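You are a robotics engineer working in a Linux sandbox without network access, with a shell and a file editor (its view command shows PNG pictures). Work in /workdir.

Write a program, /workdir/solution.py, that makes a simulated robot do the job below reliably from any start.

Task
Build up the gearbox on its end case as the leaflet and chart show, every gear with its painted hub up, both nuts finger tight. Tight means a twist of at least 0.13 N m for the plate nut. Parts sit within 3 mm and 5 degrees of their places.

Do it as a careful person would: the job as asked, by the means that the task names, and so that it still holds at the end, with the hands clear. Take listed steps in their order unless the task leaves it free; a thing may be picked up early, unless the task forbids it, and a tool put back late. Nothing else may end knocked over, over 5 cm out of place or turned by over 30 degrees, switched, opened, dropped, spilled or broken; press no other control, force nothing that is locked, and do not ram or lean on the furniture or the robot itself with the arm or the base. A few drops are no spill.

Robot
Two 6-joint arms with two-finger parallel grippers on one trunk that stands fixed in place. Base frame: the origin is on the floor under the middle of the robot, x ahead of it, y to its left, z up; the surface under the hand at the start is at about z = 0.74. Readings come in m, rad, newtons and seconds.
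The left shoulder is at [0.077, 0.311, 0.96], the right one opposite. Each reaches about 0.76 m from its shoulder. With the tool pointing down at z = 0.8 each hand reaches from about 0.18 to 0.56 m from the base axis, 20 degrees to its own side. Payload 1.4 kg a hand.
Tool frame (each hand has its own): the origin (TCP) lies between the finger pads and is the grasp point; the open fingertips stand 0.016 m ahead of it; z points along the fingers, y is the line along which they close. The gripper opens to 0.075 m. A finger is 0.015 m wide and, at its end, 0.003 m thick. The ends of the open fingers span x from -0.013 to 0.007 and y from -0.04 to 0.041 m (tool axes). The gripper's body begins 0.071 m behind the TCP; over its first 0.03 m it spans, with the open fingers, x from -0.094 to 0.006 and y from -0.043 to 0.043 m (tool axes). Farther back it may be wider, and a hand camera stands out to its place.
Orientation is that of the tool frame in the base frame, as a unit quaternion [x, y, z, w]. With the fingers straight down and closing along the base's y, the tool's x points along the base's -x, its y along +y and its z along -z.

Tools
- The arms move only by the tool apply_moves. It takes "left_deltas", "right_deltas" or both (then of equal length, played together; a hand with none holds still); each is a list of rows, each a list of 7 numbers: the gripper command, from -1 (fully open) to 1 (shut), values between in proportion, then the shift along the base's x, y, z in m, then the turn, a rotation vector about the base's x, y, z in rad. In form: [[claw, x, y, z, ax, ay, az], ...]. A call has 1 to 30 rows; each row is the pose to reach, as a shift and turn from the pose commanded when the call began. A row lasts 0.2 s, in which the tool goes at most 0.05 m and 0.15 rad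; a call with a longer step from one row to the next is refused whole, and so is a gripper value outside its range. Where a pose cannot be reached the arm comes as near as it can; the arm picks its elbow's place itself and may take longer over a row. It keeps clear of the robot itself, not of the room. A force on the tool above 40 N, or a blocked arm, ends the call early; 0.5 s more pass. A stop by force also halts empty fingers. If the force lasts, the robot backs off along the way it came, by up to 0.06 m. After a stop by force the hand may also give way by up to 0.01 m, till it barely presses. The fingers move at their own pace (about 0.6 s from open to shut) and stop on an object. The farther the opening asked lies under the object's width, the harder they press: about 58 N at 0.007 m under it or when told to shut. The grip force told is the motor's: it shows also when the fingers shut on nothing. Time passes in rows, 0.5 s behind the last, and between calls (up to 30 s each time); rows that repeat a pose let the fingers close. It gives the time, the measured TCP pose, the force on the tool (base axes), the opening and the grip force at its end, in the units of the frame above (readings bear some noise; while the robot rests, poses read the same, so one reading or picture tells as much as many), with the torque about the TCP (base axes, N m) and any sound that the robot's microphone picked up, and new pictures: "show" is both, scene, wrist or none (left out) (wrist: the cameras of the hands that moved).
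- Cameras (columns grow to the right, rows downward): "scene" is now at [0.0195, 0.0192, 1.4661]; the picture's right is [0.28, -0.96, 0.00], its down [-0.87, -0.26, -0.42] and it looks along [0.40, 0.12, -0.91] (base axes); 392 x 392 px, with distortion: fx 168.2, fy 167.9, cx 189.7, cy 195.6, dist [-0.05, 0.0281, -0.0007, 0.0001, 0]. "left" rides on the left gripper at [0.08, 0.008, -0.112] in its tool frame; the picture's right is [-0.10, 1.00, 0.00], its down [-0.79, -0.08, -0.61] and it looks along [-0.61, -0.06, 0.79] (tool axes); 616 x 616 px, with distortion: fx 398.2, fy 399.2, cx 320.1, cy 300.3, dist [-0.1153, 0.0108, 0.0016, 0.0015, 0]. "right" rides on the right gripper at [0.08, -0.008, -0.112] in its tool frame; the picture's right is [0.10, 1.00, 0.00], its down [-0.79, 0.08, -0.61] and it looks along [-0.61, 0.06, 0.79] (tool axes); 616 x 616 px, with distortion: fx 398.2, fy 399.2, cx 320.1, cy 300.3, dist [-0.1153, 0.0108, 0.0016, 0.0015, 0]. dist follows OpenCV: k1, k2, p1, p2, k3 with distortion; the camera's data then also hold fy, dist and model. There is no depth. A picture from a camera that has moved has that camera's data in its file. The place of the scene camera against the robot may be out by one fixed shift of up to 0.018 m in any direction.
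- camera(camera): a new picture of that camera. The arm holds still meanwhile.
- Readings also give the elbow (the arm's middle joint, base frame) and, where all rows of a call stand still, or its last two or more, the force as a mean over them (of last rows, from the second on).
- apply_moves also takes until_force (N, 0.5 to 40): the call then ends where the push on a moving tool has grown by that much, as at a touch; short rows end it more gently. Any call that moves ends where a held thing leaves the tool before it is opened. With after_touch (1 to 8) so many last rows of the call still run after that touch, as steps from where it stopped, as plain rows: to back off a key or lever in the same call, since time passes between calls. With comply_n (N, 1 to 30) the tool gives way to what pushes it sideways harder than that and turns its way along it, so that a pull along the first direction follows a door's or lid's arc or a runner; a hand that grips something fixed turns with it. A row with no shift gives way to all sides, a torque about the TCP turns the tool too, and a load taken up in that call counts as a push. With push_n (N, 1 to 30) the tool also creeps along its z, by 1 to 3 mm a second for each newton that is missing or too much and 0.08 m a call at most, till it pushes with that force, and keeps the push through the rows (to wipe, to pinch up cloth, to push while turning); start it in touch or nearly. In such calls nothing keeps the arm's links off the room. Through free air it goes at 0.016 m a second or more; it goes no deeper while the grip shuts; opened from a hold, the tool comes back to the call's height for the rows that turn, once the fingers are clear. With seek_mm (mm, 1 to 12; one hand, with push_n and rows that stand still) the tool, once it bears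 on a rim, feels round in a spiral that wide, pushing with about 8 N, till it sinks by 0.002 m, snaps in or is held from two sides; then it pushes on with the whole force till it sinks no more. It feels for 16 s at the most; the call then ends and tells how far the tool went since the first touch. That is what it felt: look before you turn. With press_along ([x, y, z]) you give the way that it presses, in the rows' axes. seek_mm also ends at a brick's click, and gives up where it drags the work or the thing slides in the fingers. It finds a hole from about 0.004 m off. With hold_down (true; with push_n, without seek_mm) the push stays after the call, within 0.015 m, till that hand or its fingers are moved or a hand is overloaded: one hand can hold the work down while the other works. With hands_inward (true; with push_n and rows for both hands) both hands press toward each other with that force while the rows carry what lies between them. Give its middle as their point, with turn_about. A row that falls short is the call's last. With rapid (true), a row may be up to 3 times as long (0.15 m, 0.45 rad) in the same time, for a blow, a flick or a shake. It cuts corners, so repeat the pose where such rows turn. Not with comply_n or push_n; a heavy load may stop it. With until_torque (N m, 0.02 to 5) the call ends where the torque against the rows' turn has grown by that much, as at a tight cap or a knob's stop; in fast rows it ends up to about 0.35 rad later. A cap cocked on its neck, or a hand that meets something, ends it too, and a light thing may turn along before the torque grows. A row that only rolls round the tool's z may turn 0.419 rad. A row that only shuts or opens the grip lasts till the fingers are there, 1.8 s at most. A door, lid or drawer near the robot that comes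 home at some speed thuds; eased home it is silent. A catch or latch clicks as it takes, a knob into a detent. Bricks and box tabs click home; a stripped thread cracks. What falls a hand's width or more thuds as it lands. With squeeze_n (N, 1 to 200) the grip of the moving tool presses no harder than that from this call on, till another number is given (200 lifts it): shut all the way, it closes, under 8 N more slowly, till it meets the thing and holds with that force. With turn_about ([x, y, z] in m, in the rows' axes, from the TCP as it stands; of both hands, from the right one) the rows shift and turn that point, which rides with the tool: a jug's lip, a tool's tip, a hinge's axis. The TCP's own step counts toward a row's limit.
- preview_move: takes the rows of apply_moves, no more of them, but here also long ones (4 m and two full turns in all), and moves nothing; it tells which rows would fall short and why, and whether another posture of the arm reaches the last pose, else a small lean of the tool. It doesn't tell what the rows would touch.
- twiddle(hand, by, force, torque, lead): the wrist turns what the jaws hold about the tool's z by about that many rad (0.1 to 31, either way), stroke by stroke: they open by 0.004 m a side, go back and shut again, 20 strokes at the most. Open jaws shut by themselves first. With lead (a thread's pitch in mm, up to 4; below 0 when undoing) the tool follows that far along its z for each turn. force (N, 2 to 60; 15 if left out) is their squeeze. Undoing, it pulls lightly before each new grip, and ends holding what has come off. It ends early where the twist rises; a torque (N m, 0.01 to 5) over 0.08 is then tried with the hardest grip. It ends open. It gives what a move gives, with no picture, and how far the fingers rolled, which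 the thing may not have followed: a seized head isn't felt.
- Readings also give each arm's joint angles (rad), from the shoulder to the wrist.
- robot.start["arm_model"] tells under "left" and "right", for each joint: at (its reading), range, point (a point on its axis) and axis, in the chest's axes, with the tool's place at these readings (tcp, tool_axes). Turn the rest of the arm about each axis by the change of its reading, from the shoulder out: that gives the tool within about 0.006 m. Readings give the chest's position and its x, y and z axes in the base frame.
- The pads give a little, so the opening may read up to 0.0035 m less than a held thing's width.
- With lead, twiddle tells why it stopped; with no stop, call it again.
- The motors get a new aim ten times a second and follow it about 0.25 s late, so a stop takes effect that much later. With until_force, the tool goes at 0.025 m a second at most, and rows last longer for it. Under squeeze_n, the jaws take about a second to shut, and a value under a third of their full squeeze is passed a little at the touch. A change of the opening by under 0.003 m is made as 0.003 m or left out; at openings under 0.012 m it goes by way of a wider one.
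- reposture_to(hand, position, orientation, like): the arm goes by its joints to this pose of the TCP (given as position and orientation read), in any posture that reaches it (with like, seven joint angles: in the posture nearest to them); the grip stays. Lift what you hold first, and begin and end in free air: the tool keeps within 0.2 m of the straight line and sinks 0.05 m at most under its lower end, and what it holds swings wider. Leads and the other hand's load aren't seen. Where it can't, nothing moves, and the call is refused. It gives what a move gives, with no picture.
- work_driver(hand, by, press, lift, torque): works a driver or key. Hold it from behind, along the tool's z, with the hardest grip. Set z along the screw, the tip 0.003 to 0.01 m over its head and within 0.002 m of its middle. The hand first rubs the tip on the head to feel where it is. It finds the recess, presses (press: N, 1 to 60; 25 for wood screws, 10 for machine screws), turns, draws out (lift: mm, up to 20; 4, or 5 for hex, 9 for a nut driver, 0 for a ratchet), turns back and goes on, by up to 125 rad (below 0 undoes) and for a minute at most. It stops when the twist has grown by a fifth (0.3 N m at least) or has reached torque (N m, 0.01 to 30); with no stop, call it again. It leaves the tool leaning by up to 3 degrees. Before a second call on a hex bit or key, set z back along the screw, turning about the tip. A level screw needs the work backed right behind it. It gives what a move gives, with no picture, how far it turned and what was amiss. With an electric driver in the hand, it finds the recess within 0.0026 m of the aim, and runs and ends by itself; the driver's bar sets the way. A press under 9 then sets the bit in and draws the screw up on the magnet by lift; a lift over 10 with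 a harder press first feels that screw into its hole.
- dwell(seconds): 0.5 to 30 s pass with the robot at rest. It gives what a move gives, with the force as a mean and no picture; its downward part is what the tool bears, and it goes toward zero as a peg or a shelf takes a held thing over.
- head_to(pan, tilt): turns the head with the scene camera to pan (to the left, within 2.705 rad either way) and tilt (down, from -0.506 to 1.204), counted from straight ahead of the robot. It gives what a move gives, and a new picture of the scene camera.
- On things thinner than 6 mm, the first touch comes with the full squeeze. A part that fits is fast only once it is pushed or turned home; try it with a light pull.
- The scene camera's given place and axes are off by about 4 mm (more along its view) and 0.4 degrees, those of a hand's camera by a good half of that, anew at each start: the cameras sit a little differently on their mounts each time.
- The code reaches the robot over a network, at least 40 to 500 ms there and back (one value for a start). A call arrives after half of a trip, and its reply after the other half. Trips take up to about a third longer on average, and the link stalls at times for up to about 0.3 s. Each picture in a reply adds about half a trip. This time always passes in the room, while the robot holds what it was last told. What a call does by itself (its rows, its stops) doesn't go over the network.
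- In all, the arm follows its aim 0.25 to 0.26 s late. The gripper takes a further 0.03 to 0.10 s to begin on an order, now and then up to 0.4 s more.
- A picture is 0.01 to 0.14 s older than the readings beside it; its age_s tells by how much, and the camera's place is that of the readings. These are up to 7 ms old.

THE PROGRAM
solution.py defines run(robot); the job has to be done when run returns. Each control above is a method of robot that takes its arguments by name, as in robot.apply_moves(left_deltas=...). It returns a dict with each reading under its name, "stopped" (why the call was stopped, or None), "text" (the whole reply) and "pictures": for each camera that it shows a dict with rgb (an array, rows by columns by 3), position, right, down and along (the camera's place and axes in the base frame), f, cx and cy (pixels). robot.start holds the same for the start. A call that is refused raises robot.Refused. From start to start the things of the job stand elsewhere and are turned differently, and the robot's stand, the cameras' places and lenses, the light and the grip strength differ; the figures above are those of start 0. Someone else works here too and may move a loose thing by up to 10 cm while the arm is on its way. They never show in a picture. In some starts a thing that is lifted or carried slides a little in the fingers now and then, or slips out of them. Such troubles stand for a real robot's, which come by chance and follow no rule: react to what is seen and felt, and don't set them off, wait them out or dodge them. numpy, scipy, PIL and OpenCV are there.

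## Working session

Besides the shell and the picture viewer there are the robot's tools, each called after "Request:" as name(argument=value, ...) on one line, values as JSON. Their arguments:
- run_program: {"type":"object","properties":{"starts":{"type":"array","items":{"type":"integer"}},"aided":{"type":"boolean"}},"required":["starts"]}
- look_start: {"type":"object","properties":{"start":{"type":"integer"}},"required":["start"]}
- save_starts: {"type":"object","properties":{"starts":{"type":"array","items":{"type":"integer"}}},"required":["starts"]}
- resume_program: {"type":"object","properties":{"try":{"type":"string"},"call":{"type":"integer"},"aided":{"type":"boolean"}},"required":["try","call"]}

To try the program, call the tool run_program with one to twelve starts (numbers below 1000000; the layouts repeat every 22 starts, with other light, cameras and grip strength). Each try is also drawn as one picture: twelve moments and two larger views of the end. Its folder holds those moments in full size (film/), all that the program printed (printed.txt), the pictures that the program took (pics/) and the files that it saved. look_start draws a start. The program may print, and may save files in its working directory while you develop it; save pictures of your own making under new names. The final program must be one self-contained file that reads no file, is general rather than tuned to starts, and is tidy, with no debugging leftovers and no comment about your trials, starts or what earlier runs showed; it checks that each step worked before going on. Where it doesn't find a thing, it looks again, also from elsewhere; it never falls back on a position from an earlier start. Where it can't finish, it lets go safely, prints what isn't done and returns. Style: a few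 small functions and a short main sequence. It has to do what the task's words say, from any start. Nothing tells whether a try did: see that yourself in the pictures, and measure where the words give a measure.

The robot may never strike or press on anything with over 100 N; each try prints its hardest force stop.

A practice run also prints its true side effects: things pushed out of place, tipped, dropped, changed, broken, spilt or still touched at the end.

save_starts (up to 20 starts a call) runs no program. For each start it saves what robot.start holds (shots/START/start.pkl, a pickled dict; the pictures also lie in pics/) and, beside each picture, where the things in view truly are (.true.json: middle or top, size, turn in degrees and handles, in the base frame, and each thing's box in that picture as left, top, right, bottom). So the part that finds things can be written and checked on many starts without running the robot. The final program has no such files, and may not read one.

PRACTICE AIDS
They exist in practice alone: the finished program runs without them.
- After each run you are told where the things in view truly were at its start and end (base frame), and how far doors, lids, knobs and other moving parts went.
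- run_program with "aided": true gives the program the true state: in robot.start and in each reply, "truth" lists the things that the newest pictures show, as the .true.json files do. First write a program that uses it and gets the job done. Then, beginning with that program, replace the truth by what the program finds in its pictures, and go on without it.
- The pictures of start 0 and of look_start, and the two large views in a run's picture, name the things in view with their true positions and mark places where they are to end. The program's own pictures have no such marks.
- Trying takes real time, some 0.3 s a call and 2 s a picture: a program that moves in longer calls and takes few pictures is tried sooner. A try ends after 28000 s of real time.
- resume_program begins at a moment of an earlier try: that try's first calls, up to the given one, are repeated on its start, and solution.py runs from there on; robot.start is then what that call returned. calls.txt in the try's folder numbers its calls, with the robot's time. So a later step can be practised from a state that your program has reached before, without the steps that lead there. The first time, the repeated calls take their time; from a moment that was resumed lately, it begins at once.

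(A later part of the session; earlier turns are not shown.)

```bash
cd /workdir && cat src/b_model.py src/c_view.py
```

```text
def twists(points, axes, at):
    """Shift of the point `at` and turn, per radian about each axis."""
    return np.r_[np.cross(axes, at - points).T, axes.T]


class Model:
    """Where an arm's tool and camera truly are for given joint readings; learnt from the pictures."""

    ZERO, SAG, PLAY, BASE, PALM = (slice(a, a + 6) for a in range(0, 30, 6))
    DOUBT = np.r_[25, 10, 10, 50, 50, 50, 0.1, 1, 1, 6, 6, 0.1, 3, 1, 1, 2, 3, 2,
                  4, 4, 4, 12, 20, 0.1, 1, 1, 1, 4, 4, 4] * MM
    SCATTER = np.array([1.2, 0.7, 0.7, 1.5, 1.5, 1.8]) * MM

    def __init__(self, side, mount):
        self.side, self.mount, self.shoulder = side, mount, SHOULDER * [1, side, 1]
        self.values = np.zeros(30)
        self.doubt()

    def doubt(self):
        self.mean, self.weight, self.leftovers = np.zeros(30), np.diag(self.DOUBT ** -2.0), []

    def ends(self):
        """How the arm's foot and its palm sit, against the drawing."""
        foot = carried(shifted((self.shoulder, np.eye(3)), self.values[self.BASE]), (-self.shoulder, np.eye(3)))
        return foot, shifted((np.zeros(3), np.eye(3)), self.values[self.PALM])

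    def torques(self, q, load):
        tool, points, axes = linkage(self.side, q)
        masses = np.array([0, 1.4, 1.0, 0.4, 0.4, 0.7, load])
        centres = np.array([points[0], points[1:3].mean(0), points[2:4].mean(0), points[3], points[4],
                            points[4] + 0.07 * tool[1][:, 2], tool[0]])
        moments = [masses[j:] @ (centres[j:] - points[j]) for j in range(6)]
        return (axes * np.cross(moments, -9.8 * UP)).sum(1)

    def leftover(self, q):
        """What the model left unexplained in the latest pictures taken near this posture."""
        total, left = np.zeros(6), 1.0
        for seen, extra in reversed(self.leftovers[-60:]):
            share = left * 0.8 * np.exp(-np.sum((q - seen) ** 2) / 0.25)
            total, left = total + share * extra, left - share
        return total

    def bend(self, q, play, load):
        v = self.values
        return v[self.ZERO] + v[self.SAG] * self.torques(q, load) + v[self.PLAY] * play

    def tool(self, q, play=0, load=0):
        foot, palm = self.ends()
        return carried(carried(foot, forward(self.side, q + self.bend(q, play, load) + self.leftover(q))), palm)

    def readings_for(self, pose, load=0):
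        """The joint readings at which the tool truly has this pose, or None beyond the arm's length."""
        foot, palm = self.ends()
        true = inverse(self.side, carried(carried(inverted(foot), pose), inverted(palm)))
        if true is not None:
            q = true - self.values[self.ZERO]
            return true - self.bend(q, 0, load) - self.leftover(q)

    def camera(self, q, play, load, extra):
        """The camera's pose, and how it moves with each of the model's values."""
        foot, palm = self.ends()
        tool, points, axes = linkage(self.side, q + self.bend(q, play, load) + extra)
        tool, shifts = carried(carried(foot, tool), palm), np.eye(6)[:, :3]
        pose = carried(tool, self.mount)
        joints = twists(placed(foot, points), axes @ foot[1].T, pose[0])
        rigid = [np.c_[shifts @ R, twists(pivot, R.T, pose[0])] for pivot, R in ((self.shoulder, np.eye(3)), tool)]
        return pose, np.hstack([joints, joints * self.torques(q, load), joints * play] + rigid)


# ---------------------------------------------------------------- pictures

FINGER = np.array([[7, 0, 16], [7, 3, 16], [-4, 0, 16], [-4, 3, 16], [7, 0, -50], [7, 24, -50],
                   [-45, 0, -18], [-70, 0, -28], [-94, 0, -45], [-94, 22, -50]]) * MM
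FINGERTIP = np.array([[5.1, 0.5, 15.7], [5.1, 2.8, 15.7], [-4.4, 0.3, 15.7], [6.6, 10, -15], [-30, 2, -5]]) * MM
FULL_OPENING, PALM_ROW = 0.075, 415
BENCH_TINT = np.array([1.0, 0.84, 0.53], np.float32)


def fingers(points, opening):
    """Points of one finger (across, outward, along) on both fingers, in the tool's frame."""
    return [(points + [0, opening / 2, 0]) * [1, way, 1] for way in (-1, 1)]


class View:
    """A hand camera's picture with the camera's pose."""

    def __init__(self, picture, model, q, play, load, opening):
        self.rgb, self.model, self.state = picture["rgb"], model, (q, play, load)
        self.focal, self.centre = np.array([picture["f"], picture["fy"]]), np.array([picture["cx"], picture["cy"]])
        self.lens, self.extra = np.array(picture["dist"], float), model.leftover(q)
        self.update()
        self.clear = np.ones(self.rgb.shape[:2], np.uint8)
        for finger in fingers(FINGER, opening):
            self.hide(placed(self.tool(), finger))
        self.clear[PALM_ROW:] = 0
        self.clear = cv2.erode(self.clear, np.ones((7, 7)), borderValue=0)
        hue, saturation, value = cv2.split(cv2.cvtColor(self.rgb, cv2.COLOR_RGB2HSV))
        wood = (hue > 12) & (hue < 29) & (saturation > 70) & (saturation < 170) & (value > 120) & (self.clear > 0)
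        self.white = np.median(self.rgb[wood], 0) / BENCH_TINT if wood.sum() > 2000 else np.full(3, 215.0)

    def update(self):
        self.pose, self.slopes = self.model.camera(*self.state, self.extra)

    def tool(self):
        return carried(self.pose, inverted(self.model.mount))

    def project(self, points):
        inner = (points - self.pose[0]) @ self.pose[1]
        x, y = np.clip(inner[:, :2] / np.maximum(inner[:, 2:], 1e-4), -1.3, 1.3).T
        (k1, k2, p1, p2), r2 = self.lens[:4], x * x + y * y
        scale = 1 + r2 * (k1 + k2 * r2) + 2 * p1 * y + 2 * p2 * x
        return np.c_[x * scale + p2 * r2, y * scale + p1 * r2] * self.focal + self.centre

    def rays(self, pixels):
        """Lines of sight in the camera's frame."""
        flat = ((pixels - self.centre) / self.focal).reshape(-1, 1, 2)
        flat = cv2.undistortPointsIter(flat, np.eye(3), self.lens, None, None, (3, 30, 1e-8))
        return np.c_[flat[:, 0], np.ones(len(flat))]

    def on_bench(self, rays):
        way = rays @ self.pose[1].T
        return self.pose[0] + way * (self.pose[0][2] - BENCH) / np.maximum(-way[:, 2:], 1e-3)

    def sample(self, image, pixels):
        pixels = pixels.astype(np.float32)
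        return cv2.remap(image, pixels[..., 0], pixels[..., 1], cv2.INTER_LINEAR)

    def hide(self, points):
        """Marks what lies behind a convex thing as not seen."""
        if ((points - self.pose[0]) @ self.pose[1][:, 2] > 0.02).all():
            cv2.fillConvexPoly(self.clear, cv2.convexHull(self.project(points).astype(np.int32)), 0)

    def sees(self, points):
        return self.sample(self.clear, self.project(points)[None])[0] > 0

    def colours(self):
        return self.rgb / self.white.astype(np.float32)

    def footprint(self):
        """Corners of the box round the part of the bench that is seen well."""
        eye, last = self.pose[0], self.rgb.shape[1] - 1
        reach = self.on_bench(self.rays(spread(np.linspace(0, last, 9), np.linspace(0, PALM_ROW, 5))))[:, :2] - eye[:2]
        reach *= np.minimum(1, 2.1 * (eye[2] - BENCH) / length(reach))[:, None]
        return eye[:2] + reach.min(0), eye[:2] + reach.max(0)

    def from_above(self, corner, shape, cell, height=0.0):
        """The pixel under each cell of a level grid (rows along x, columns along y)."""
        grid = spread(corner[0] + cell * np.arange(shape[0]), corner[1] + cell * np.arange(shape[1]), [BENCH + height])
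        return self.project(grid).reshape(shape[0], shape[1], 2).astype(np.float32)


def fingertip_shift(views):
    """How far the open fingertips lie from where the camera's given place puts them, in the tool's axes."""
    view, half = views[0], 16
    dark = -np.percentile([v.rgb.mean(2) for v in views], 70, axis=0).astype(np.float32)
    tips, found = [], []
    for finger in fingers(FINGERTIP, FULL_OPENING):
        outline = view.project(placed(view.tool(), finger))
        drawn = np.zeros(np.array(dark.shape) * 4, np.float32)
        cv2.fillConvexPoly(drawn, cv2.convexHull(np.rint(outline * 4 + 1.5).astype(np.int32)), 1)
        drawn = cv2.GaussianBlur(cv2.resize(drawn, dark.shape[::-1], interpolation=cv2.INTER_AREA), (0, 0), 1.0)
        x, y = outline[0].astype(int)
        scores = cv2.matchTemplate(dark[y - 2 * half:y + 2 * half, x - 2 * half:x + 2 * half],
                                   drawn[y - half:y + half, x - half:x + half], cv2.TM_CCOEFF_NORMED)
        tips.append(finger[0])
        found.append(outline[0] + peak(scores)[0][::-1] - half)
    seen, slopes = jacobian(lambda d: view.project(placed(view.tool(), tips + d)).ravel(), np.zeros(3))
    return np.linalg.lstsq(slopes, np.ravel(found) - seen, rcond=None)[0]


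def woodiness(colours):
    """From 0 to 1: how much a colour is like the bench top's, in light or shade."""
    r, g, b = cv2.split(np.log(colours / BENCH_TINT + 0.02))
    return np.exp(-((r - g) / 0.16) ** 4 - ((g - b - 0.02) / 0.22) ** 4 - ((g + 0.1) / 0.55) ** 4)


# ---------------------------------------------------------------- the map of the bench top's grain

class Grain:
    """The fine pattern of the bench top as one view shows it, on a level grid."""

    def __init__(self, view, cell):
        low, high = view.footprint()
        self.view, self.cell, self.first = view, cell, np.floor(low / cell).astype(int)
        self.pixels = view.from_above(self.first * cell, ((high - low) / cell).astype(int) + 2, cell)
        colours = view.sample(cv2.GaussianBlur(view.colours(), (0, 0), 0.7), self.pixels)
        bare = ((woodiness(colours) > 0.3) & (view.sample(view.clear, self.pixels) > 0)).astype(np.uint8)
        bare = cv2.morphologyEx(bare, cv2.MORPH_CLOSE, disc(2 * MM / cell))
        self.bare = cv2.erode(bare, disc(8 * MM / cell), borderValue=0).astype(np.float32)
        grey = np.log(colours[..., 1:].mean(2) + 0.02) * self.bare
        fine, coarse = (cv2.GaussianBlur(grey, (0, 0), s) / (cv2.GaussianBlur(self.bare, (0, 0), s) + 1e-4)
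                        for s in (1.0, 6.0))
        pattern = (fine - coarse) * self.bare
        self.image = pattern / (0.02 + cv2.GaussianBlur(pattern * pattern, (0, 0), 4.0) / 0.02)

    def window(self, image, first, size):
        """A square of the grid, with zeros where it lies outside this view's part."""
        row, column = first - self.first
        shift = np.float32([[1, 0, -column], [0, 1, -row]])
        return cv2.warpAffine(image, shift, (size, size), flags=cv2.INTER_NEAREST)

    def rays(self, cells):
        return self.view.rays(self.view.sample(self.pixels, (cells - self.first)[None, :, ::-1])[0])

    def match(self, other, within, size=40):
        """The places that both views show, as a list of none or one link."""
        reach, pairs = int(within / self.cell) + 1, []
        low = np.maximum(self.first, other.first - reach)
        high = np.minimum(self.first + self.bare.shape, other.first + other.bare.shape + reach) - size
        for first in spread(*(np.arange(a, b, size * 2 // 3) for a, b in zip(low, high))):
            if self.window(self.bare, first, size).mean() < 0.5 or other.window(other.bare, first, size).mean() < 0.4:
                continue
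            scores = cv2.matchTemplate(other.window(other.image, first - reach, size + 2 * reach),
                                       self.window(self.image, first, size), cv2.TM_CCORR_NORMED)
            at, score = peak(scores)
            if score > 0.45 and 0 < at.min() and at.max() < 2 * reach:
                pairs.append([first + (size - 1) / 2, first + (size - 1) / 2 + at - reach])
        if len(pairs) < 6:
            return []
        here, there = np.array(pairs).transpose(1, 0, 2)
        good = cv2.estimateAffine2D(here.copy(), there.copy(), ransacReprojThreshold=1.0 + reach / 20)[1].ravel() > 0
        return [(self.view, self.rays(here[good]), other.view, other.rays(there[good]))] if good.sum() >= 6 else []


def disc(radius):
    return cv2.getStructuringElement(cv2.MORPH_ELLIPSE, (2 * int(round(radius)) + 1,) * 2)


def peak(scores):
    """Row and column of the highest score, between cells, and that score."""
    at = np.array(np.unravel_index(np.argmax(scores), scores.shape))
    top, fine = scores[tuple(at)], at.astype(float)
    for axis, step in enumerate(np.eye(2, dtype=int)):
        if 0 < at[axis] < scores.shape[axis] - 1:
            before, after = scores[tuple(at - step)], scores[tuple(at + step)]
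            fine[axis] += (before - after) / (2 * (before - 2 * top + after) - 1e-9)
    return fine, top


def bench_spots(view, rays):
    """Where rays meet the bench, how that moves with the camera's shift and turn, and how far off it is."""
    spots = view.on_bench(rays)
    way = spots - view.pose[0]
    shift = np.eye(3)[:2] - way[:, :2, None] / way[:, 2, None, None] * UP
    return spots[:, :2], np.concatenate([shift, np.cross(way[:, None], shift)], 2), length(way)


def adjust(views, links, rounds, slack):
    """Fits the views' poses and their arms' models so that linked landmarks meet; other views stay put."""
    models = list({id(v.model): v.model for v in views}.values())
    owns = {id(m): np.arange(30) + 30 * k for k, m in enumerate(models)}
    owns.update({id(v): np.arange(6) + 30 * len(models) + 6 * k for k, v in enumerate(views)})
    prior = block_diag(*[m.weight for m in models], *[np.diag(Model.SCATTER ** -2.0)] * len(views))
    x = np.concatenate([m.values for m in models] + [v.extra for v in views])
    mean = np.concatenate([m.mean for m in models] + [np.zeros(6)] * len(views))
    for k in range(rounds):
        H, g = prior.copy(), prior @ (x - mean)
        for a, rays_a, b, rays_b in links:
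            (spots_a, slopes_a, far_a), (spots_b, slopes_b, far_b) = bench_spots(a, rays_a), bench_spots(b, rays_b)
            miss, sigma = spots_a - spots_b, np.hypot(far_a, far_b) / 500 + 0.3 * MM
            weight = 1 / np.hypot(sigma, length(miss) / max(1.0, slack * 0.5 ** k))
            D = np.concatenate([slopes_a, -slopes_b], 2)
            # Misses count in proportion to the cameras' height, or the whole map would shrink.
            D[:, :, [2, 8]] -= miss[:, :, None] / (a.pose[0][2] + b.pose[0][2] - 2 * BENCH)
            D = (D * weight[:, None, None]).reshape(-1, 12)
            chain = np.zeros((12, len(x)))
            for view, rows in ((a, chain[:6]), (b, chain[6:])):
                if id(view) in owns:
                    rows[:, owns[id(view.model)]], rows[:, owns[id(view)]] = view.slopes, view.slopes[:, :6]
            H += chain.T @ (D.T @ D) @ chain
            g += chain.T @ (D.T @ (miss * weight[:, None]).ravel())
        x = x - np.linalg.solve(H, g)
        for model in models:
            model.values = x[owns[id(model)]]
        for view in views:
            view.extra = x[owns[id(view)]]
            view.update()
    doubt = np.linalg.inv(H)
    for model in models:
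        model.mean, model.weight = model.values, np.linalg.inv(doubt[np.ix_(owns[id(model)], owns[id(model)])])
    for view in views:
        view.model.leftovers.append((view.state[0], view.extra))


def calibrate(views):
    """Learns both arms' true poses from views that overlap; gives the views' grain, to be the map."""
    models = list({id(v.model): v.model for v in views}.values())
    for model in models:
        model.mount = model.mount[0] - fingertip_shift([v for v in views if v.model is model]), model.mount[1]
    for cell, within in ((2.0, 60), (1.6, 12), (1.2, 4)):
        for view in views:
            view.update()
        grains = [Grain(view, cell * MM) for view in views]
        links = [link for a, b in combinations(grains, 2) for link in a.match(b, within * MM)]
        for model in models:
            model.doubt()
        adjust(views, links, 10, within)
    return [Grain(view, cell * MM) for view in views]


def locate(view, grains):
    """Refines a new view's pose, and with it the arm's model, against the map."""
    grain, size = Grain(view, grains[0].cell), 400
    first = grain.first + np.array(grain.bare.shape) // 2 - size // 2
    own = grain.window(grain.bare, first, size)
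    best = sorted(grains, key=lambda g: -(g.window(g.bare, first, size) * own).sum())[:5]
    links = [link for other in best for link in grain.match(other, 6 * MM)]
    adjust([view], links, 6, 6)
    return sum(len(link[1]) for link in links)
```

```bash
cd /workdir && cat src/d_find.py
```

```text
# ---------------------------------------------------------------- finding things

def band(inner, outer):
    return lambda x, y: (inner ** 2 <= x * x + y * y) & (x * x + y * y <= outer ** 2)


def frame(inner, outer):
    return lambda x, y: ~((abs(x) < inner[0]) & (abs(y) < inner[1])) & (abs(x) < outer[0]) & (abs(y) < outer[1])


def twin(shape, apart):
    return lambda x, y: shape(x, abs(y) - apart)


@dataclass(frozen=True)
class Kind:
    """A kind of part. Sizes in m; its looks are (height in mm, colour class, area in mm)."""
    name: str
    radius: float
    height: float
    neck: float
    mass: float
    looks: tuple


def gear(paint, teeth):
    face = [(10, "grey", band(17, teeth - 2))] if teeth > 20 else [(5, "grey", band(14, 18))]
    return Kind(paint + " gear", (teeth + 1) * MM, 20 * MM, 14 * MM, 0.02 + teeth ** 2 * 2e-4,
                ((20, paint, band(11.3, 13.5)), (20, "dark", band(0, 8)), (5, "wood", band(teeth + 7, teeth + 13)), *face))


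WHITE, YELLOW, GREEN, BLUE, ORANGE, RED = (gear(paint, teeth) for paint, teeth in (
    ("white", 18), ("yellow", 23), ("green", 27), ("blue", 31), ("orange", 35), ("red", 40)))
SLEEVE = Kind("sleeve", 14 * MM, 10 * MM, 14 * MM, 0.02,
              ((10, "dark", band(10.8, 13.2)), (5, "wood", band(19, 25))))
HUB = Kind("brass hub", 28 * MM, 10 * MM, 28 * MM, 0.15,
           ((10, "grey", band(12.5, 18.5)), (10, "brass", band(21.5, 26.5)), (5, "wood", band(34, 40))))
BEARING = Kind("bearing", 21 * MM, 12 * MM, 21 * MM, 0.08,
               ((12.5, "pink", band(14.5, 18)), (12.5, "grey", band(10.8, 12)), (5, "wood", band(27, 33))))
NUT = Kind("nut", 11.5 * MM, 13 * MM, 8.5 * MM, 0.02,
           ((12.5, "dim", band(0, 3.8)), (12.5, "brass", band(6.3, 8.3)), (5, "wood", band(16, 22))))
PLATE = Kind("plate", 112 * MM, 10 * MM, 28 * MM, 0.25,
             ((10, "grey", frame((22, 54), (27, 106))), (5, "wood", twin(band(0, 14), 29)),
              (5, "wood", frame((34, 114), (42, 122)))))
CASE = Kind("case", 150 * MM, 163 * MM, 0, 0,
            ((5, "dark", frame((62, 118), (76, 126))), (5, "wood", frame((84, 134), (94, 144))),
             (20, "grey", frame((0, 0), (35, 90)))))


def ramp(values, low, high):
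    return np.clip((values - low) / (high - low), 0, 1)


def colour_class(colours, name):
    """From 0 to 1: how well each colour fits the class of that name."""
    if name == "wood":
        return woodiness(colours)
    hue, saturation, value = cv2.split(cv2.cvtColor(colours, cv2.COLOR_RGB2HSV))

    def tinted(middle, width, least):
        near = ramp(abs((hue - middle + 180) % 360 - 180), width * 1.4, width * 0.8)
        return near * ramp(saturation, least - 0.1, least + 0.05) * ramp(value, 0.15, 0.3)

    if name in PAINTS:
        return tinted(*PAINTS[name])
    pale = ramp(saturation, 0.36, 0.22)
    if name == "brass":
        golden = tinted(50, 16, 0.15) * ramp(value, 0.3, 0.45) * (1 - 0.8 * woodiness(colours))
        return np.maximum(golden, pale * ramp(value, 0.8, 1.0))
    return {"dark": ramp(value, 0.55, 0.35), "dim": ramp(value, 0.8, 0.45), "white": pale * ramp(value, 0.45, 0.65),
            "grey": np.maximum(pale, ramp(value, 0.4, 0.25))}[name]


PAINTS = {"red": (0, 12, 0.45), "pink": (0, 22, 0.25), "orange": (24, 10, 0.35), "yellow": (54, 10, 0.35),
          "green": (135, 35, 0.3), "blue": (220, 30, 0.3)}


class Plan:
    """The colour classes on the bench as seen from above, fused over views."""

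    def __init__(self, views, low, high, cell):
        self.views, self.low, self.cell, self.open = views, np.array(low), cell, 1.0
        self.shape, self.sights, self.layers = tuple(((high - self.low) / cell).astype(int)), {}, {}

    def sight(self, view, height):
        """The part of the grid that a view covers, the pixels there and how well they are seen."""
        if (view, height) not in self.sights:
            first, last = (np.clip(((c - self.low) / self.cell).astype(int), 0, self.shape) for c in view.footprint())
            self.sights[view, height] = None
            if (last > first + 1).all():
                corner, eye = self.low + first * self.cell, view.pose[0]
                pixels = view.from_above(corner, last - first, self.cell, height * MM)
                x, y = (corner[k] - eye[k] + self.cell * np.arange(last[k] - first[k]) for k in (0, 1))
                far = x[:, None] ** 2 + y ** 2 + (eye[2] - BENCH) ** 2
                weight = view.sample(view.clear, pixels) * ((eye[2] - BENCH) ** 2 / far) ** 2 * 0.1 / far
                self.sights[view, height] = np.s_[first[0]:last[0], first[1]:last[1]], pixels, weight.astype(np.float32)
        return self.sights[view, height]

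    def layer(self, height, name):
        """A colour class at that height, and how well each cell is seen."""
        if (height, name) not in self.layers:
            total, seen = np.zeros(self.shape, np.float32), np.zeros(self.shape, np.float32)
            for view in self.views:
                if self.sight(view, height):
                    part, pixels, weight = self.sight(view, height)
                    total[part] += view.sample(colour_class(view.colours()[:PALM_ROW], name), pixels) * weight
                    seen[part] += weight
            self.layers[height, name] = total / (seen + 1e-9), np.minimum(seen / 0.02, 1)
        return self.layers[height, name]

    def scores(self, kind, yaw=0.0):
        """From 0 to 1 for each cell: how much it looks like the middle of such a thing."""
        reach = int((kind.radius + 16 * MM) / self.cell)
        steps = np.arange(-reach, reach + 1) * self.cell / MM
        x, y = (spread(steps, steps) @ rot_z(yaw)[:2, :2]).T
        score = 1.0
        for height, name, area in kind.looks:
            kernel = area(x, y).reshape(len(steps), -1).astype(np.float32)
            share, seen = self.layer(height, name)
            fits, seen = (cv2.filter2D(image, -1, kernel / kernel.sum()) for image in (share * seen, seen))
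            score = score * np.clip(fits / np.maximum(seen, 0.4 if name == "wood" else 0.7), 0, 1)
        return score

    def cells(self, points):
        """Column and row of these places."""
        return np.rint((np.asarray(points)[..., :2] - self.low) / self.cell).astype(np.int32)[..., ::-1]

    def places(self, mask):
        return self.low + np.argwhere(mask) * self.cell

    def bare(self):
        """Where the bench top is seen to be bare."""
        wood, seen = self.layer(5, "wood")
        return (wood * seen > 0.8).astype(np.uint8)

    def bench(self):
        """The outline of the largest stretch of bench top, as corners."""
        _, labels, stats, _ = cv2.connectedComponentsWithStats(cv2.morphologyEx(self.bare(), cv2.MORPH_OPEN, disc(0.01 / self.cell)))
        return cv2.convexHull(self.places(labels == 1 + stats[1:, -1].argmax()).astype(np.float32))[:, 0]

    def within(self, outline, taken):
        """Keeps later finds inside an outline and off the discs (x, y, radius) that are taken."""
        self.open = cv2.fillConvexPoly(np.zeros(self.shape, np.float32), self.cells(outline), 1)
        for x, y, radius in taken:
            cv2.circle(self.open, self.cells((x, y)).tolist(), int(radius / self.cell), 0, -1)
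        return self

    def find(self, kind, count=1, yaws=(0.0,)):
        """The best places for such things, as (score, position, yaw)."""
        all_scores = np.array([self.scores(kind, yaw) for yaw in yaws])
        scores, found = all_scores.max(0) * self.open, []
        for _ in range(count):
            at, score = peak(scores)
            row, column = np.rint(at).astype(int)
            found.append((score, self.low + at * self.cell, yaws[all_scores[:, row, column].argmax()]))
            cv2.circle(scores, (int(column), int(row)), int(1.5 * kind.radius / self.cell), 0, -1)
        return found


# ---------------------------------------------------------------- measuring by edges

def arc(x, y, z, radius, middle=0.0, half=np.pi, count=28):
    """Points on a level circle, each with the edge's direction there."""
    a = middle + half * (2 * (np.arange(count) + 0.5) / count - 1)
    return np.c_[x + radius * np.cos(a), y + radius * np.sin(a), z + 0 * a, -np.sin(a), np.cos(a), 0 * a]


def segment(a, b, count):
    a, b = np.array(a), np.array(b)
    return np.c_[a + (b - a) * ((np.arange(count) + 0.5) / count)[:, None], np.tile((b - a) / length(b - a), (count, 1))]


def bearing_of(vector):
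    return np.arctan2(vector[1], vector[0])


def flanks(x, y, low, high, radius, eye, count):
    """The two upright edges of a cylinder, as seen from `eye`."""
    way = eye[:2] - (x, y)
    angles = bearing_of(way) + np.arccos(min(1, radius / length(way))) * np.array([-1, 1])
    feet = np.c_[x + radius * np.cos(angles), y + radius * np.sin(angles)]
    return np.vstack([segment([*foot, low], [*foot, high], count) for foot in feet])


def rectangle(half_x, half_y, z, count):
    corners = np.array([[-1, -1, 1], [1, -1, 1], [1, 1, 1], [-1, 1, 1]]) * [half_x, half_y, z]
    return np.vstack([segment(a, b, count) for a, b in zip(corners, np.roll(corners, -1, 0))])


def block_outline(half_x, half_y, height, eye):
    """The outline of a flat block: its foot on the sides that face the eye, its top on the others."""
    edges = rectangle(half_x, half_y, height, 20)
    edges[np.cross(eye - edges[:, :3], edges[:, 3:])[:, 2] > 0, 2] = 0
    return edges


def trace(view, points, directions, reach):
    """The strongest edge near each point: its pixel, its normal, and whether there is one."""
    pixels = view.project(points)
    along = view.project(points + directions * 1e-4) - pixels
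    along /= length(along)[:, None] + 1e-12
    normals, steps = along[:, ::-1] * [-1, 1], np.arange(-reach - 1, reach + 1.1, 0.5)
    image = np.sqrt(view.colours())
    profile = sum(view.sample(image, (pixels + k * along)[:, None] + normals[:, None] * steps[:, None]) for k in (-1, 0, 1))
    slope, steps = length(profile[:, 2:] - profile[:, :-2]) / 3, steps[1:-1]
    best = (slope * np.exp(-0.8 * (steps / reach) ** 2))[:, 1:-1].argmax(1) + 1
    before, top, after = (slope[np.arange(len(best)), best + k] for k in (-1, 0, 1))
    offset = steps[best] + np.clip((before - after) / (2 * (before - 2 * top + after) - 1e-9), -1, 1) / 2
    return pixels + normals * offset[:, None], normals, view.sees(points) & (top > 0.025) & (top >= np.maximum(before, after))


def fit_edges(views, outline, pose, doubt, reaches=(6, 3, 2)):
    """Shifts and turns a thing, within `doubt`, till its outline lies on edges; gives its pose and the share that does."""
    x, doubt = np.zeros(6), np.array(doubt) + 1e-6
    for reach in reaches:
        now, found = shifted(pose, x), []
        for view in views:
            edges = outline(placed(inverted(now), view.pose[0]))
            pixels, normals, good = trace(view, placed(now, edges[:, :3]), edges[:, 3:] @ now[1].T, reach)
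            found.append((view, edges[good, :3], pixels[good], normals[good]))

        def misses(by):
            moved = shifted(pose, by)
            return np.concatenate([((v.project(placed(moved, p)) - at) * n).sum(1) for v, p, at, n in found])

        for _ in range(4):
            miss, slopes = jacobian(misses, x)
            weight = 1 / (1 + (miss / (reach / 4)) ** 2)
            x -= np.linalg.solve((slopes.T * weight) @ slopes + np.diag(doubt ** -2.0),
                                 slopes.T @ (weight * miss) + x / doubt ** 2)
    now = shifted(pose, x)
    shown = sum(v.sees(placed(now, outline(placed(inverted(now), v.pose[0]))[:, :3])).sum() for v in views)
    return now, (abs(misses(x)) < 0.8).sum() / max(shown, 12)


def standing(position, yaw=0.0, height=0.0):
    return np.r_[position[:2], BENCH + height], rot_z(yaw)


# Posts of the case: x, y, radius, foot, top.
SHORT, LEFT, RIGHT = (np.array(post) * MM for post in ((-35.5, 49.5, 9.9, 27, 54), (0, 29, 9.9, 27, 157), (0, -29, 9.9, 27, 157)))
PILLARS = np.array([(0, 92, 11, 20, 143.5), (0, -92, 11, 20, 143.5)]) * MM
STUDS = np.array([(0, 92, 4.9, 143.5, 163), (0, -92, 4.9, 143.5, 163)]) * MM


def case_outline(eye, covered=0.0):
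    """The case's edges; the shafts are hidden up to the height `covered`."""
    edges = [block_outline(78 * MM, 128 * MM, 8 * MM, eye)]
    for x, y, radius, foot, top in (LEFT, RIGHT):
        edges += [arc(x, y, top, 7.8 * MM), flanks(x, y, min(max(foot, covered, 70 * MM), top - 8 * MM), top - 3 * MM, radius, eye, 12)]
    edges += [flanks(x, y, 60 * MM, top - 3 * MM, radius, eye, 8) for x, y, radius, foot, top in PILLARS]
    return np.vstack(edges + [arc(x, y, top, 4 * MM, count=14) for x, y, radius, foot, top in STUDS])


def part_outline(kind, eye):
    """A part's edges in its own frame: the origin under its middle, z up."""
    near = bearing_of(eye)
    if kind is PLATE:
        holes = [arc(0, y * MM, kind.height, r * MM) for y, r in ((29, 21.35), (-29, 21.35), (92, 5.15), (-92, 5.15))]
        return np.vstack([block_outline(28 * MM, 108 * MM, kind.height, eye)] + holes)
    if kind is NUT:
        corners = arc(0, 0, kind.height, kind.neck / np.cos(np.pi / 6), count=6)[:, :3]
        sides = [segment(a, b, 5) for a, b in zip(corners, np.roll(corners, -1, 0))]
        return np.vstack(sides + [arc(0, 0, kind.height, 5 * MM), arc(0, 0, 0, kind.radius, near, 1.4, 14)])
    foot = kind.height - 10 * MM if kind.radius > kind.neck else 0
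    rings = {HUB: [20 * MM], BEARING: [13.2 * MM, 19 * MM]}.get(kind, [])
    return np.vstack([arc(0, 0, kind.height, r) for r in [10.9 * MM, kind.neck] + rings]
                     + [arc(0, 0, foot, kind.neck, near, 1.3, 14), flanks(0, 0, foot, kind.height, kind.neck, eye, 3)])
```

```bash
cd /workdir && cat src/e_arm.py src/f_plan.py src/g_bench.py dev/hook.py dev/mk.sh dev/e5.py dev/lib.py
```

```text
# ---------------------------------------------------------------- moving an arm

STIFFNESS = np.array([80, 80, 80, 10, 10, 10.0])
SETTLING = np.array([0, 3, 5, 0, 0, 0]) * 1e-3


def within_limits(q):
    return q is not None and (q > Q_MIN).all() and (q < Q_MAX).all()


class Arm:
    """One arm: it keeps track of its commanded angles and moves to true poses."""

    def __init__(self, robot, hand):
        self.robot, self.hand, self.side = robot, hand, 1 if hand == "left" else -1
        start, picture = robot.start, robot.start["pictures"][hand]
        tool = np.array(start[hand + "_position"]), Rotation.from_quat(start[hand + "_orientation"]).as_matrix()
        axes = Rotation.from_matrix(np.array([picture[k] for k in ("right", "down", "along")]).T).as_matrix()
        self.model = Model(self.side, carried(inverted(tool), (np.array(picture["position"]), axes)))
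        self.gap, self.held, self.view = FULL_OPENING, None, None
        self.read(start)
        self.aim = self.q

    def read(self, reply):
        self.q, self.opening = np.delete(reply[self.hand + "_joint angles"], 2), reply[self.hand + "_gripper_width"]
        self.reply = reply

    def load(self):
        return self.held.kind.mass if self.held else 0.0

    def state(self):
        return self.q, np.clip((self.q - self.aim) / 0.008, -1, 1), self.load()

    def tool(self):
        return self.model.tool(*self.state())

    def droop(self, q):
        return SETTLING + (self.model.torques(q, self.load()) - self.model.torques(q, 0)) / STIFFNESS

    def friction(self, q):
        """How far each joint's command must lead before it moves, signed so that the tool's shares cancel."""
        weight = abs(self.model.torques(q, self.load()))
        return np.array([8, 12 + 1.2 * weight[1], -14 - 1.3 * weight[2], 16, -14, 15]) * 1e-3

    def aim_for(self, pose):
        q = self.model.readings_for(pose, self.load())
        if not within_limits(q):
            raise Trouble(f"the {self.hand} arm cannot reach {pose[0].round(3)}")
        return q - self.droop(q)

    def play(self, aims, look=False, **options):
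        """Commands these angles, a row each; False if the robot stopped or fell short."""
        for first in range(0, len(aims), 30):
            batch, origin = aims[first:first + 30], forward(self.side, self.aim)
            rows = [[1 - 2 * self.gap / FULL_OPENING, *difference(forward(self.side, q), origin)] for q in batch]
            show = "wrist" if look and first + 30 >= len(aims) else "none"
            reply = self.robot.apply_moves(**{self.hand + "_deltas": np.array(rows).tolist()}, show=show, **options)
            self.read(reply)
            done = not reply["stopped"] and "out of reach" not in reply["text"]
            self.aim = batch[-1] if done else self.q - self.droop(self.q)
            if not done:
                break
        if look:
            picture = reply["pictures"][self.hand] if show == "wrist" else self.robot.camera(camera=self.hand)["pictures"][self.hand]
            self.view = View(picture, self.model, *self.state(), self.opening)
        return done

    def between(self, a, b, stride=0.04):
        """Even steps by the joints, each short enough for a row."""
        for count in range(1, 99):
            aims = np.linspace(a, b, count + 1)
            poses = [forward(self.side, q) for q in aims]
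            steps = np.array([difference(*pair) for pair in zip(poses[1:], poses)])
            if length(steps[:, :3]).max() < stride and length(steps[:, 3:]).max() < 0.14:
                return list(aims[1:])

    def line(self, start, pose, count):
        """Commands that take the tool straight from one true pose to another."""
        way = difference(pose, start)
        return [self.aim_for(shifted(start, way * (k + 1) / count)) for k in range(count)]

    def shaken(self, aims, strengths):
        """The commands with a quiver laid over them that keeps the joints from sticking."""
        quiver = self.friction(aims[-1])
        return [q + quiver * strength * (-1) ** (k // 2) for k, (q, strength) in enumerate(zip(aims, strengths))]

    def settle(self, pose, stride=8 * MM, look=False, free=True):
        """Goes straight to a near pose and lets a fading quiver take out the joints' friction."""
        start = self.tool()
        way = difference(pose, start)
        count = 2 * int(max(length(way[:3]) / stride, length(way[3:]) / 0.04) / 2 + 1)
        aims = self.line(start, pose, count)
        strengths = np.r_[[1.35] * count, np.repeat(np.linspace(1.25, 0.65, 7), 2), 0]
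        if self.play(self.shaken(aims + aims[-1:] * 15, strengths), look) and free:
            self.aim = self.aim + 0.8 * (self.q - self.droop(self.q) - self.aim)
        return difference(self.tool(), pose)

    def grip(self, gap, look=False, **options):
        self.gap = gap
        self.play([self.aim] * 4, look, **options)


# ---------------------------------------------------------------- keeping clear, and choosing grips

def finger_points():
    """Points over one finger's inner and outer face."""
    points = []
    for z, back in zip(np.linspace(16, -50, 10), (-4, -12, -21, -30, -39, -52, -72, -94, -94, -94)):
        for x in np.linspace(back, 6, int((6 - back) / 10) + 2):
            points += [(x, 0, z), (x, 3 + (16 - z) * 0.3 * np.interp(x, (back, 0), (0.3 if z > -35 else 1, 1)), z)]
    return np.array(points) * MM


FINGER_SKIN = finger_points()
# Balls that fill the gripper's body, its camera and the wrist: x, y, z, radius.
BODY = np.r_[np.c_[spread(np.linspace(-88, 0, 9), np.linspace(-39, 39, 7), [-68, -86]), np.full(126, 7)],
             [(-44, 0, z, 36) for z in (-115, -140, -166)],
             [(x, y, z, 14) for x, z in ((25, -120), (50, -120), (84, -116), (84, -124)) for y in (-10, 10)]] * MM


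def balls(side, pose, q, gap):
    """The hand and forearm as balls in the base frame."""
    skin = np.vstack(fingers(FINGER_SKIN, gap))
    elbow, wrist, palm = linkage(side, q)[1][2:5]
    limb = np.r_[np.linspace(elbow, wrist, 6), [(wrist + palm) / 2]]
    return np.r_[placed(pose, np.r_[skin, BODY[:, :3]]), limb], np.r_[np.zeros(len(skin)), BODY[:, 3], [0.042] * 7]


def clearance(centres, radii, obstacles):
    """The least room between balls and upright cylinders (x, y, radius, top) or the bench."""
    near = obstacles[length(obstacles[:, :2] - centres[0, :2]) < 0.4]
    beside, above = cdist(centres[:, :2], near[:, :2]) - near[:, 2], centres[:, 2:] - BENCH - near[:, 3]
    room = np.hypot(np.maximum(beside, 0), np.maximum(above, 0)) + np.minimum(np.maximum(beside, above), 0)
    bulk = radii > 0
    return min((room.min(1, initial=1.0) - radii).min(), (centres[bulk, 2] - BENCH - radii[bulk]).min(initial=1.0))


@dataclass
class Held:
    """A part in the fingers, with its pose in the tool's frame."""
    kind: Kind
    inner: tuple


def grip_pose(kind, place, yaw, lean):
    """The tool's pose for taking a part by its neck, the fingertips just over what lies below."""
    R, floor = facing(yaw, lean), kind.height - (9.5 * MM if kind is NUT else min(kind.height, 10 * MM))
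    corner = place + UP * (floor + 1.5 * MM) - rot_z(yaw)[:, 0] * 4.5 * MM * (1 - lean)
    return corner - R @ [5.5 * MM, 0, 16 * MM], R


def raised(pose, by):
    return pose[0] + UP * by, pose[1]


def strain(arm, poses, gaps, obstacles, room=4 * MM):
    """How awkward these poses are for the arm; infinite if one is out of reach or would touch."""
    total = 0.0
    for pose, gap in zip(poses, gaps):
        q = arm.model.readings_for(pose)
        if q is None:
            return np.inf
        margin = np.minimum(q - Q_MIN, Q_MAX - q).min()
        free = clearance(*balls(arm.side, pose, q, gap), obstacles) if margin > 0.05 else 0
        if free < room:
            return np.inf
        total = max(total, 0.05 / margin + 0.004 / min(free, 0.02) + (q[4] - np.pi / 2) ** 2 + 0.1 * q[5] ** 2)
    return total


# ---------------------------------------------------------------- what lies where

STOCK = {WHITE: 1, YELLOW: 2, GREEN: 2, BLUE: 2, ORANGE: 1, RED: 1, BEARING: 2, HUB: 2, SLEEVE: 4, NUT: 2}
AREA = (0.12, -0.55), (0.9, 0.9)
# Looks over the bench: x, y, z of the tool, heading and lean in degrees. The last one is the arm's resting place.
LOOKS = {"left": [(0.42, 0.54, 1.0, 15, 20), (0.36, 0.50, 0.98, 60, 5), (0.40, 0.40, 0.98, -45, 20), (0.44, 0.30, 1.0, 0, 22),
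                  (0.44, 0.12, 1.0, -25, 20), (0.36, 0.24, 0.98, -90, 8), (0.25, 0.20, 1.0, -5, 0), (0.25, 0.52, 1.0, 5, 3)],
         "right": [(0.43, -0.34, 1.0, -5, 20), (0.34, -0.28, 0.98, -55, 5), (0.40, -0.22, 0.98, 55, 20), (0.45, -0.12, 1.0, 0, 22),
                   (0.42, 0.02, 1.0, 25, 20), (0.35, -0.08, 0.98, 100, 8), (0.25, -0.06, 1.0, 10, 0), (0.25, -0.34, 1.0, 0, 3)]}


def look_pose(x, y, z, heading, lean):
    return np.array([x, y, z]), facing(np.radians(heading), np.radians(lean))


@dataclass(eq=False)
class Part:
    """A loose part on the bench."""
    kind: Kind
    pose: tuple

    def cylinders(self):
        x, y = self.pose[0][:2]
        if self.kind is PLATE:
            spots = placed(self.pose, spread([-18 * MM, 0, 18 * MM], np.linspace(-98, 98, 15) * MM, [0]))
            return [(x, y, 12 * MM, PLATE.height) for x, y, _ in spots]
        return [(x, y, self.kind.radius, 10 * MM), (x, y, self.kind.neck, self.kind.height)]


class Bench:
    """The map of the bench, the case, the loose parts and whatever else stands in the way."""

    def __init__(self, views):
        self.grains = calibrate(views)
        plan = Plan(views, *AREA, 3 * MM)
        self.outline = plan.bench()
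        score, position, yaw = plan.within(self.outline, []).find(CASE, 1, np.radians(np.arange(-14, 15, 2)))[0]
        if score < 0.25:
            raise Trouble("the end case was not found")
        self.case = fit_edges(views, case_outline, standing(position, yaw), [0.01, 0.01, 0, 0, 0, 0.05], (8, 5, 3, 2))[0]
        self.stacks, self.parts = {"short": [], "left": [], "right": []}, []
        for view in views:
            self.hide_case(view)
        self.search(views, {PLATE: 1, **STOCK})
        self.walls = self.find_walls(plan)

    def at(self, post, height=0.0):
        """The place on a post's axis at that height over the bench."""
        return placed(self.case, np.r_[post[:2], height])

    def hide_case(self, view):
        for post in (LEFT, RIGHT, *PILLARS, *STUDS):
            view.hide(placed(self.case, np.vstack([arc(*post[:2], z, post[2] + 2 * MM)[:, :3] for z in post[3:]])))

    def taken(self, but=None):
        return [c[:3] for part in self.parts if part is not but for c in part.cylinders()] + [c[:3] for c in self.case_cylinders()]

    def search(self, views, wanted):
        """Adds the wanted parts that these views show."""
        coarse, fine = Plan(views, *AREA, 3 * MM), Plan(views, *AREA, 1.25 * MM)
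        for kind, count in wanted.items():
            plan, yaws = (coarse, np.radians(np.arange(-90, 90, 3))) if kind is PLATE else (fine, (0.0,))
            for score, position, yaw in plan.within(self.outline, self.taken()).find(kind, count, yaws):
                print(kind.name, round(float(score), 2), position.round(3))
                if score > 0.2:
                    self.parts.append(Part(kind, standing(position, yaw)))

    def find_walls(self, plan):
        """Whatever stands at the back of the bench, as a row of cylinders on the first cells that hide its top."""
        wood, seen = plan.layer(5, "wood")
        hidden = ((wood < 0.3) & (seen > 0.5)).astype(np.uint8)
        for x, y, radius in self.taken():
            cv2.circle(hidden, plan.cells((x, y)).tolist(), int((radius + 15 * MM) / plan.cell), 0, -1)
        hidden = cv2.morphologyEx(hidden, cv2.MORPH_OPEN, disc(4))
        hidden[:plan.cells(self.case[0])[1] + 30] = 0
        feet = [plan.low + plan.cell * np.array([hidden[:, k].argmax(), k]) for k in range(0, plan.shape[1], 5) if hidden[:, k].any()]
        return [(x + 0.02 + back, y, 0.02, top) for x, y in feet for back, top in ((0, 0.05), (0.008, 0.12), (0.02, 0.27))]

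    def case_cylinders(self):
        rim = [(x, y, 9 * MM, 13 * MM) for x, y in rectangle(70 * MM, 120 * MM, 0, 16)[:, :2]]
        body = [(x, y, 40 * MM, 21 * MM) for x, y in spread([-0.02, 0.02], np.linspace(-0.075, 0.075, 5))]
        posts = [(x, y, radius, top) for x, y, radius, _, top in (SHORT, LEFT, RIGHT, *PILLARS, *STUDS)]
        return [(*self.at(np.array(c))[:2], *c[2:]) for c in rim + body + posts]

    def obstacles(self, but=None):
        return np.array(self.case_cylinders() + self.walls + [c for p in self.parts if p is not but for c in p.cylinders()])


def survey(arms):
    """Each hand looks over its side of the bench, and comes to rest there."""
    views = []
    for arm in arms:
        arm.play(arm.line(arm.tool(), raised(arm.tool(), max(0, 1.0 - arm.tool()[0][2])), 4))
        arm.play(arm.between(arm.aim, arm.aim_for(look_pose(*LOOKS[arm.hand][-1]))))
    for arm in arms:
        for look in LOOKS[arm.hand]:
            aims = arm.between(arm.aim, arm.aim_for(look_pose(*look)))
            arm.play(aims + aims[-1:] * 2, look=True)
            views.append(arm.view)
    return views




# ======== development harness
import pickle, os, time, sys, io, traceback
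np.set_printoptions(precision=1, suppress=True, linewidth=200)
class _P(pickle.Pickler):
    def persistent_id(s, o):
        if o is _R[0]: return ('robot',)
        if isinstance(o, type) and globals().get(o.__name__) is o and o.__module__ == __name__: return ('cls', o.__name__)
        if isinstance(o, Kind): return ('kind', o.name)
class _U(pickle.Unpickler):
    def persistent_load(s, p):
        if p[0] == 'robot': return _R[0]
        if p[0] == 'cls': return globals()[p[1]]
        return next(k for k in globals().values() if isinstance(k, Kind) and k.name == p[1])
_R = [object()]
def dump(o, f):
    with open(f, 'wb') as h: _P(h).dump(o)
def undump(f): return _U(open(f, 'rb')).load()
class Spy:
    def __init__(s, robot): s.r = robot; s.start = robot.start; s.Refused = robot.Refused; s.n = 0; s.log = open('log.txt', 'a'); s.truth = None; s.t = robot.start['t']
    def __getattr__(s, name):
        def call(**k):
            o = getattr(s.r, name)(**k); s.n += 1; s.t = o.get('t', s.t)
            extra = [l for l in o['text'].split('\n') if not l.startswith(('left_', 'right_', 'chest', 'head', 't:')) and 'joints allow' not in l]
            print(s.n, o.get('t'), name, {a: (len(b) if isinstance(b, list) and 'deltas' in a else b) for a, b in k.items()}, o.get('stopped'), extra, file=s.log, flush=True)
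            if o.get('stopped') or extra: print('  !', s.n, o.get('stopped'), str(extra)[:300])
            if o.get('truth'): s.truth = o['truth']
            return o
        return call
def note(*a): print(*a); print('#', *a, file=_R[0].log, flush=True)
def keep(tag, *o): dump(o, f'k{_R[0].n:03d}_{tag}.pkl')
#!/bin/bash
# mk.sh experiment.py
cd /workdir; cat src/*.py dev/hook.py "$@" > solution.py; python -c "import ast;ast.parse(open('solution.py').read())"
def run(robot):
    robot=_R[0]=Spy(robot)
    arms=[Arm(robot,h) for h in('left','right')]
    views=survey(arms); keep('views',arms,views)
    bench=Bench(views); keep('state',arms,bench)
    note('case',bench.case[0]*1e3,np.degrees(bearing_of(bench.case[1][:,0])),robot.n,robot.t)
import glob,sys,os,pickle,time
_src=''.join(open(f).read() for f in sorted(glob.glob('/workdir/src/*.py'))+['/workdir/dev/hook.py'])
open('/workdir/dev/built.py','w').write(_src)
sys.path.insert(0,'/workdir/dev')
from built import *
np.set_printoptions(precision=2,suppress=True,linewidth=200)
def nominal(h,s=0):
    st=pickle.load(open(f'/workdir/shots/{s}/start.pkl','rb')); p=st['pictures'][h]
    tool=(np.array(st[h+'_position']),Rotation.from_quat(st[h+'_orientation']).as_matrix())
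    return carried(inverted(tool),(np.array(p['position']),Rotation.from_matrix(np.array([p['right'],p['down'],p['along']]).T).as_matrix()))
def oldviews(run):
    L=[e for e in pickle.load(open(run+'/log.pkl','rb')) if e['h'] in e['pics']]
    M={h:Model(sd,nominal(h)) for h,sd in(('left',1),('right',-1))}; V=[]
    for e in L:
        h=e['h']; q=np.delete(e['o'][h+'_joint angles'],2)
        v=View(e['pics'][h],M[h],q,np.clip((q-e['qc'])/.008,-1,1),0,e['o'][h+'_gripper_width']); v.truth=e.get('truth'); v.h=h; V.append(v)
    return M,V
```

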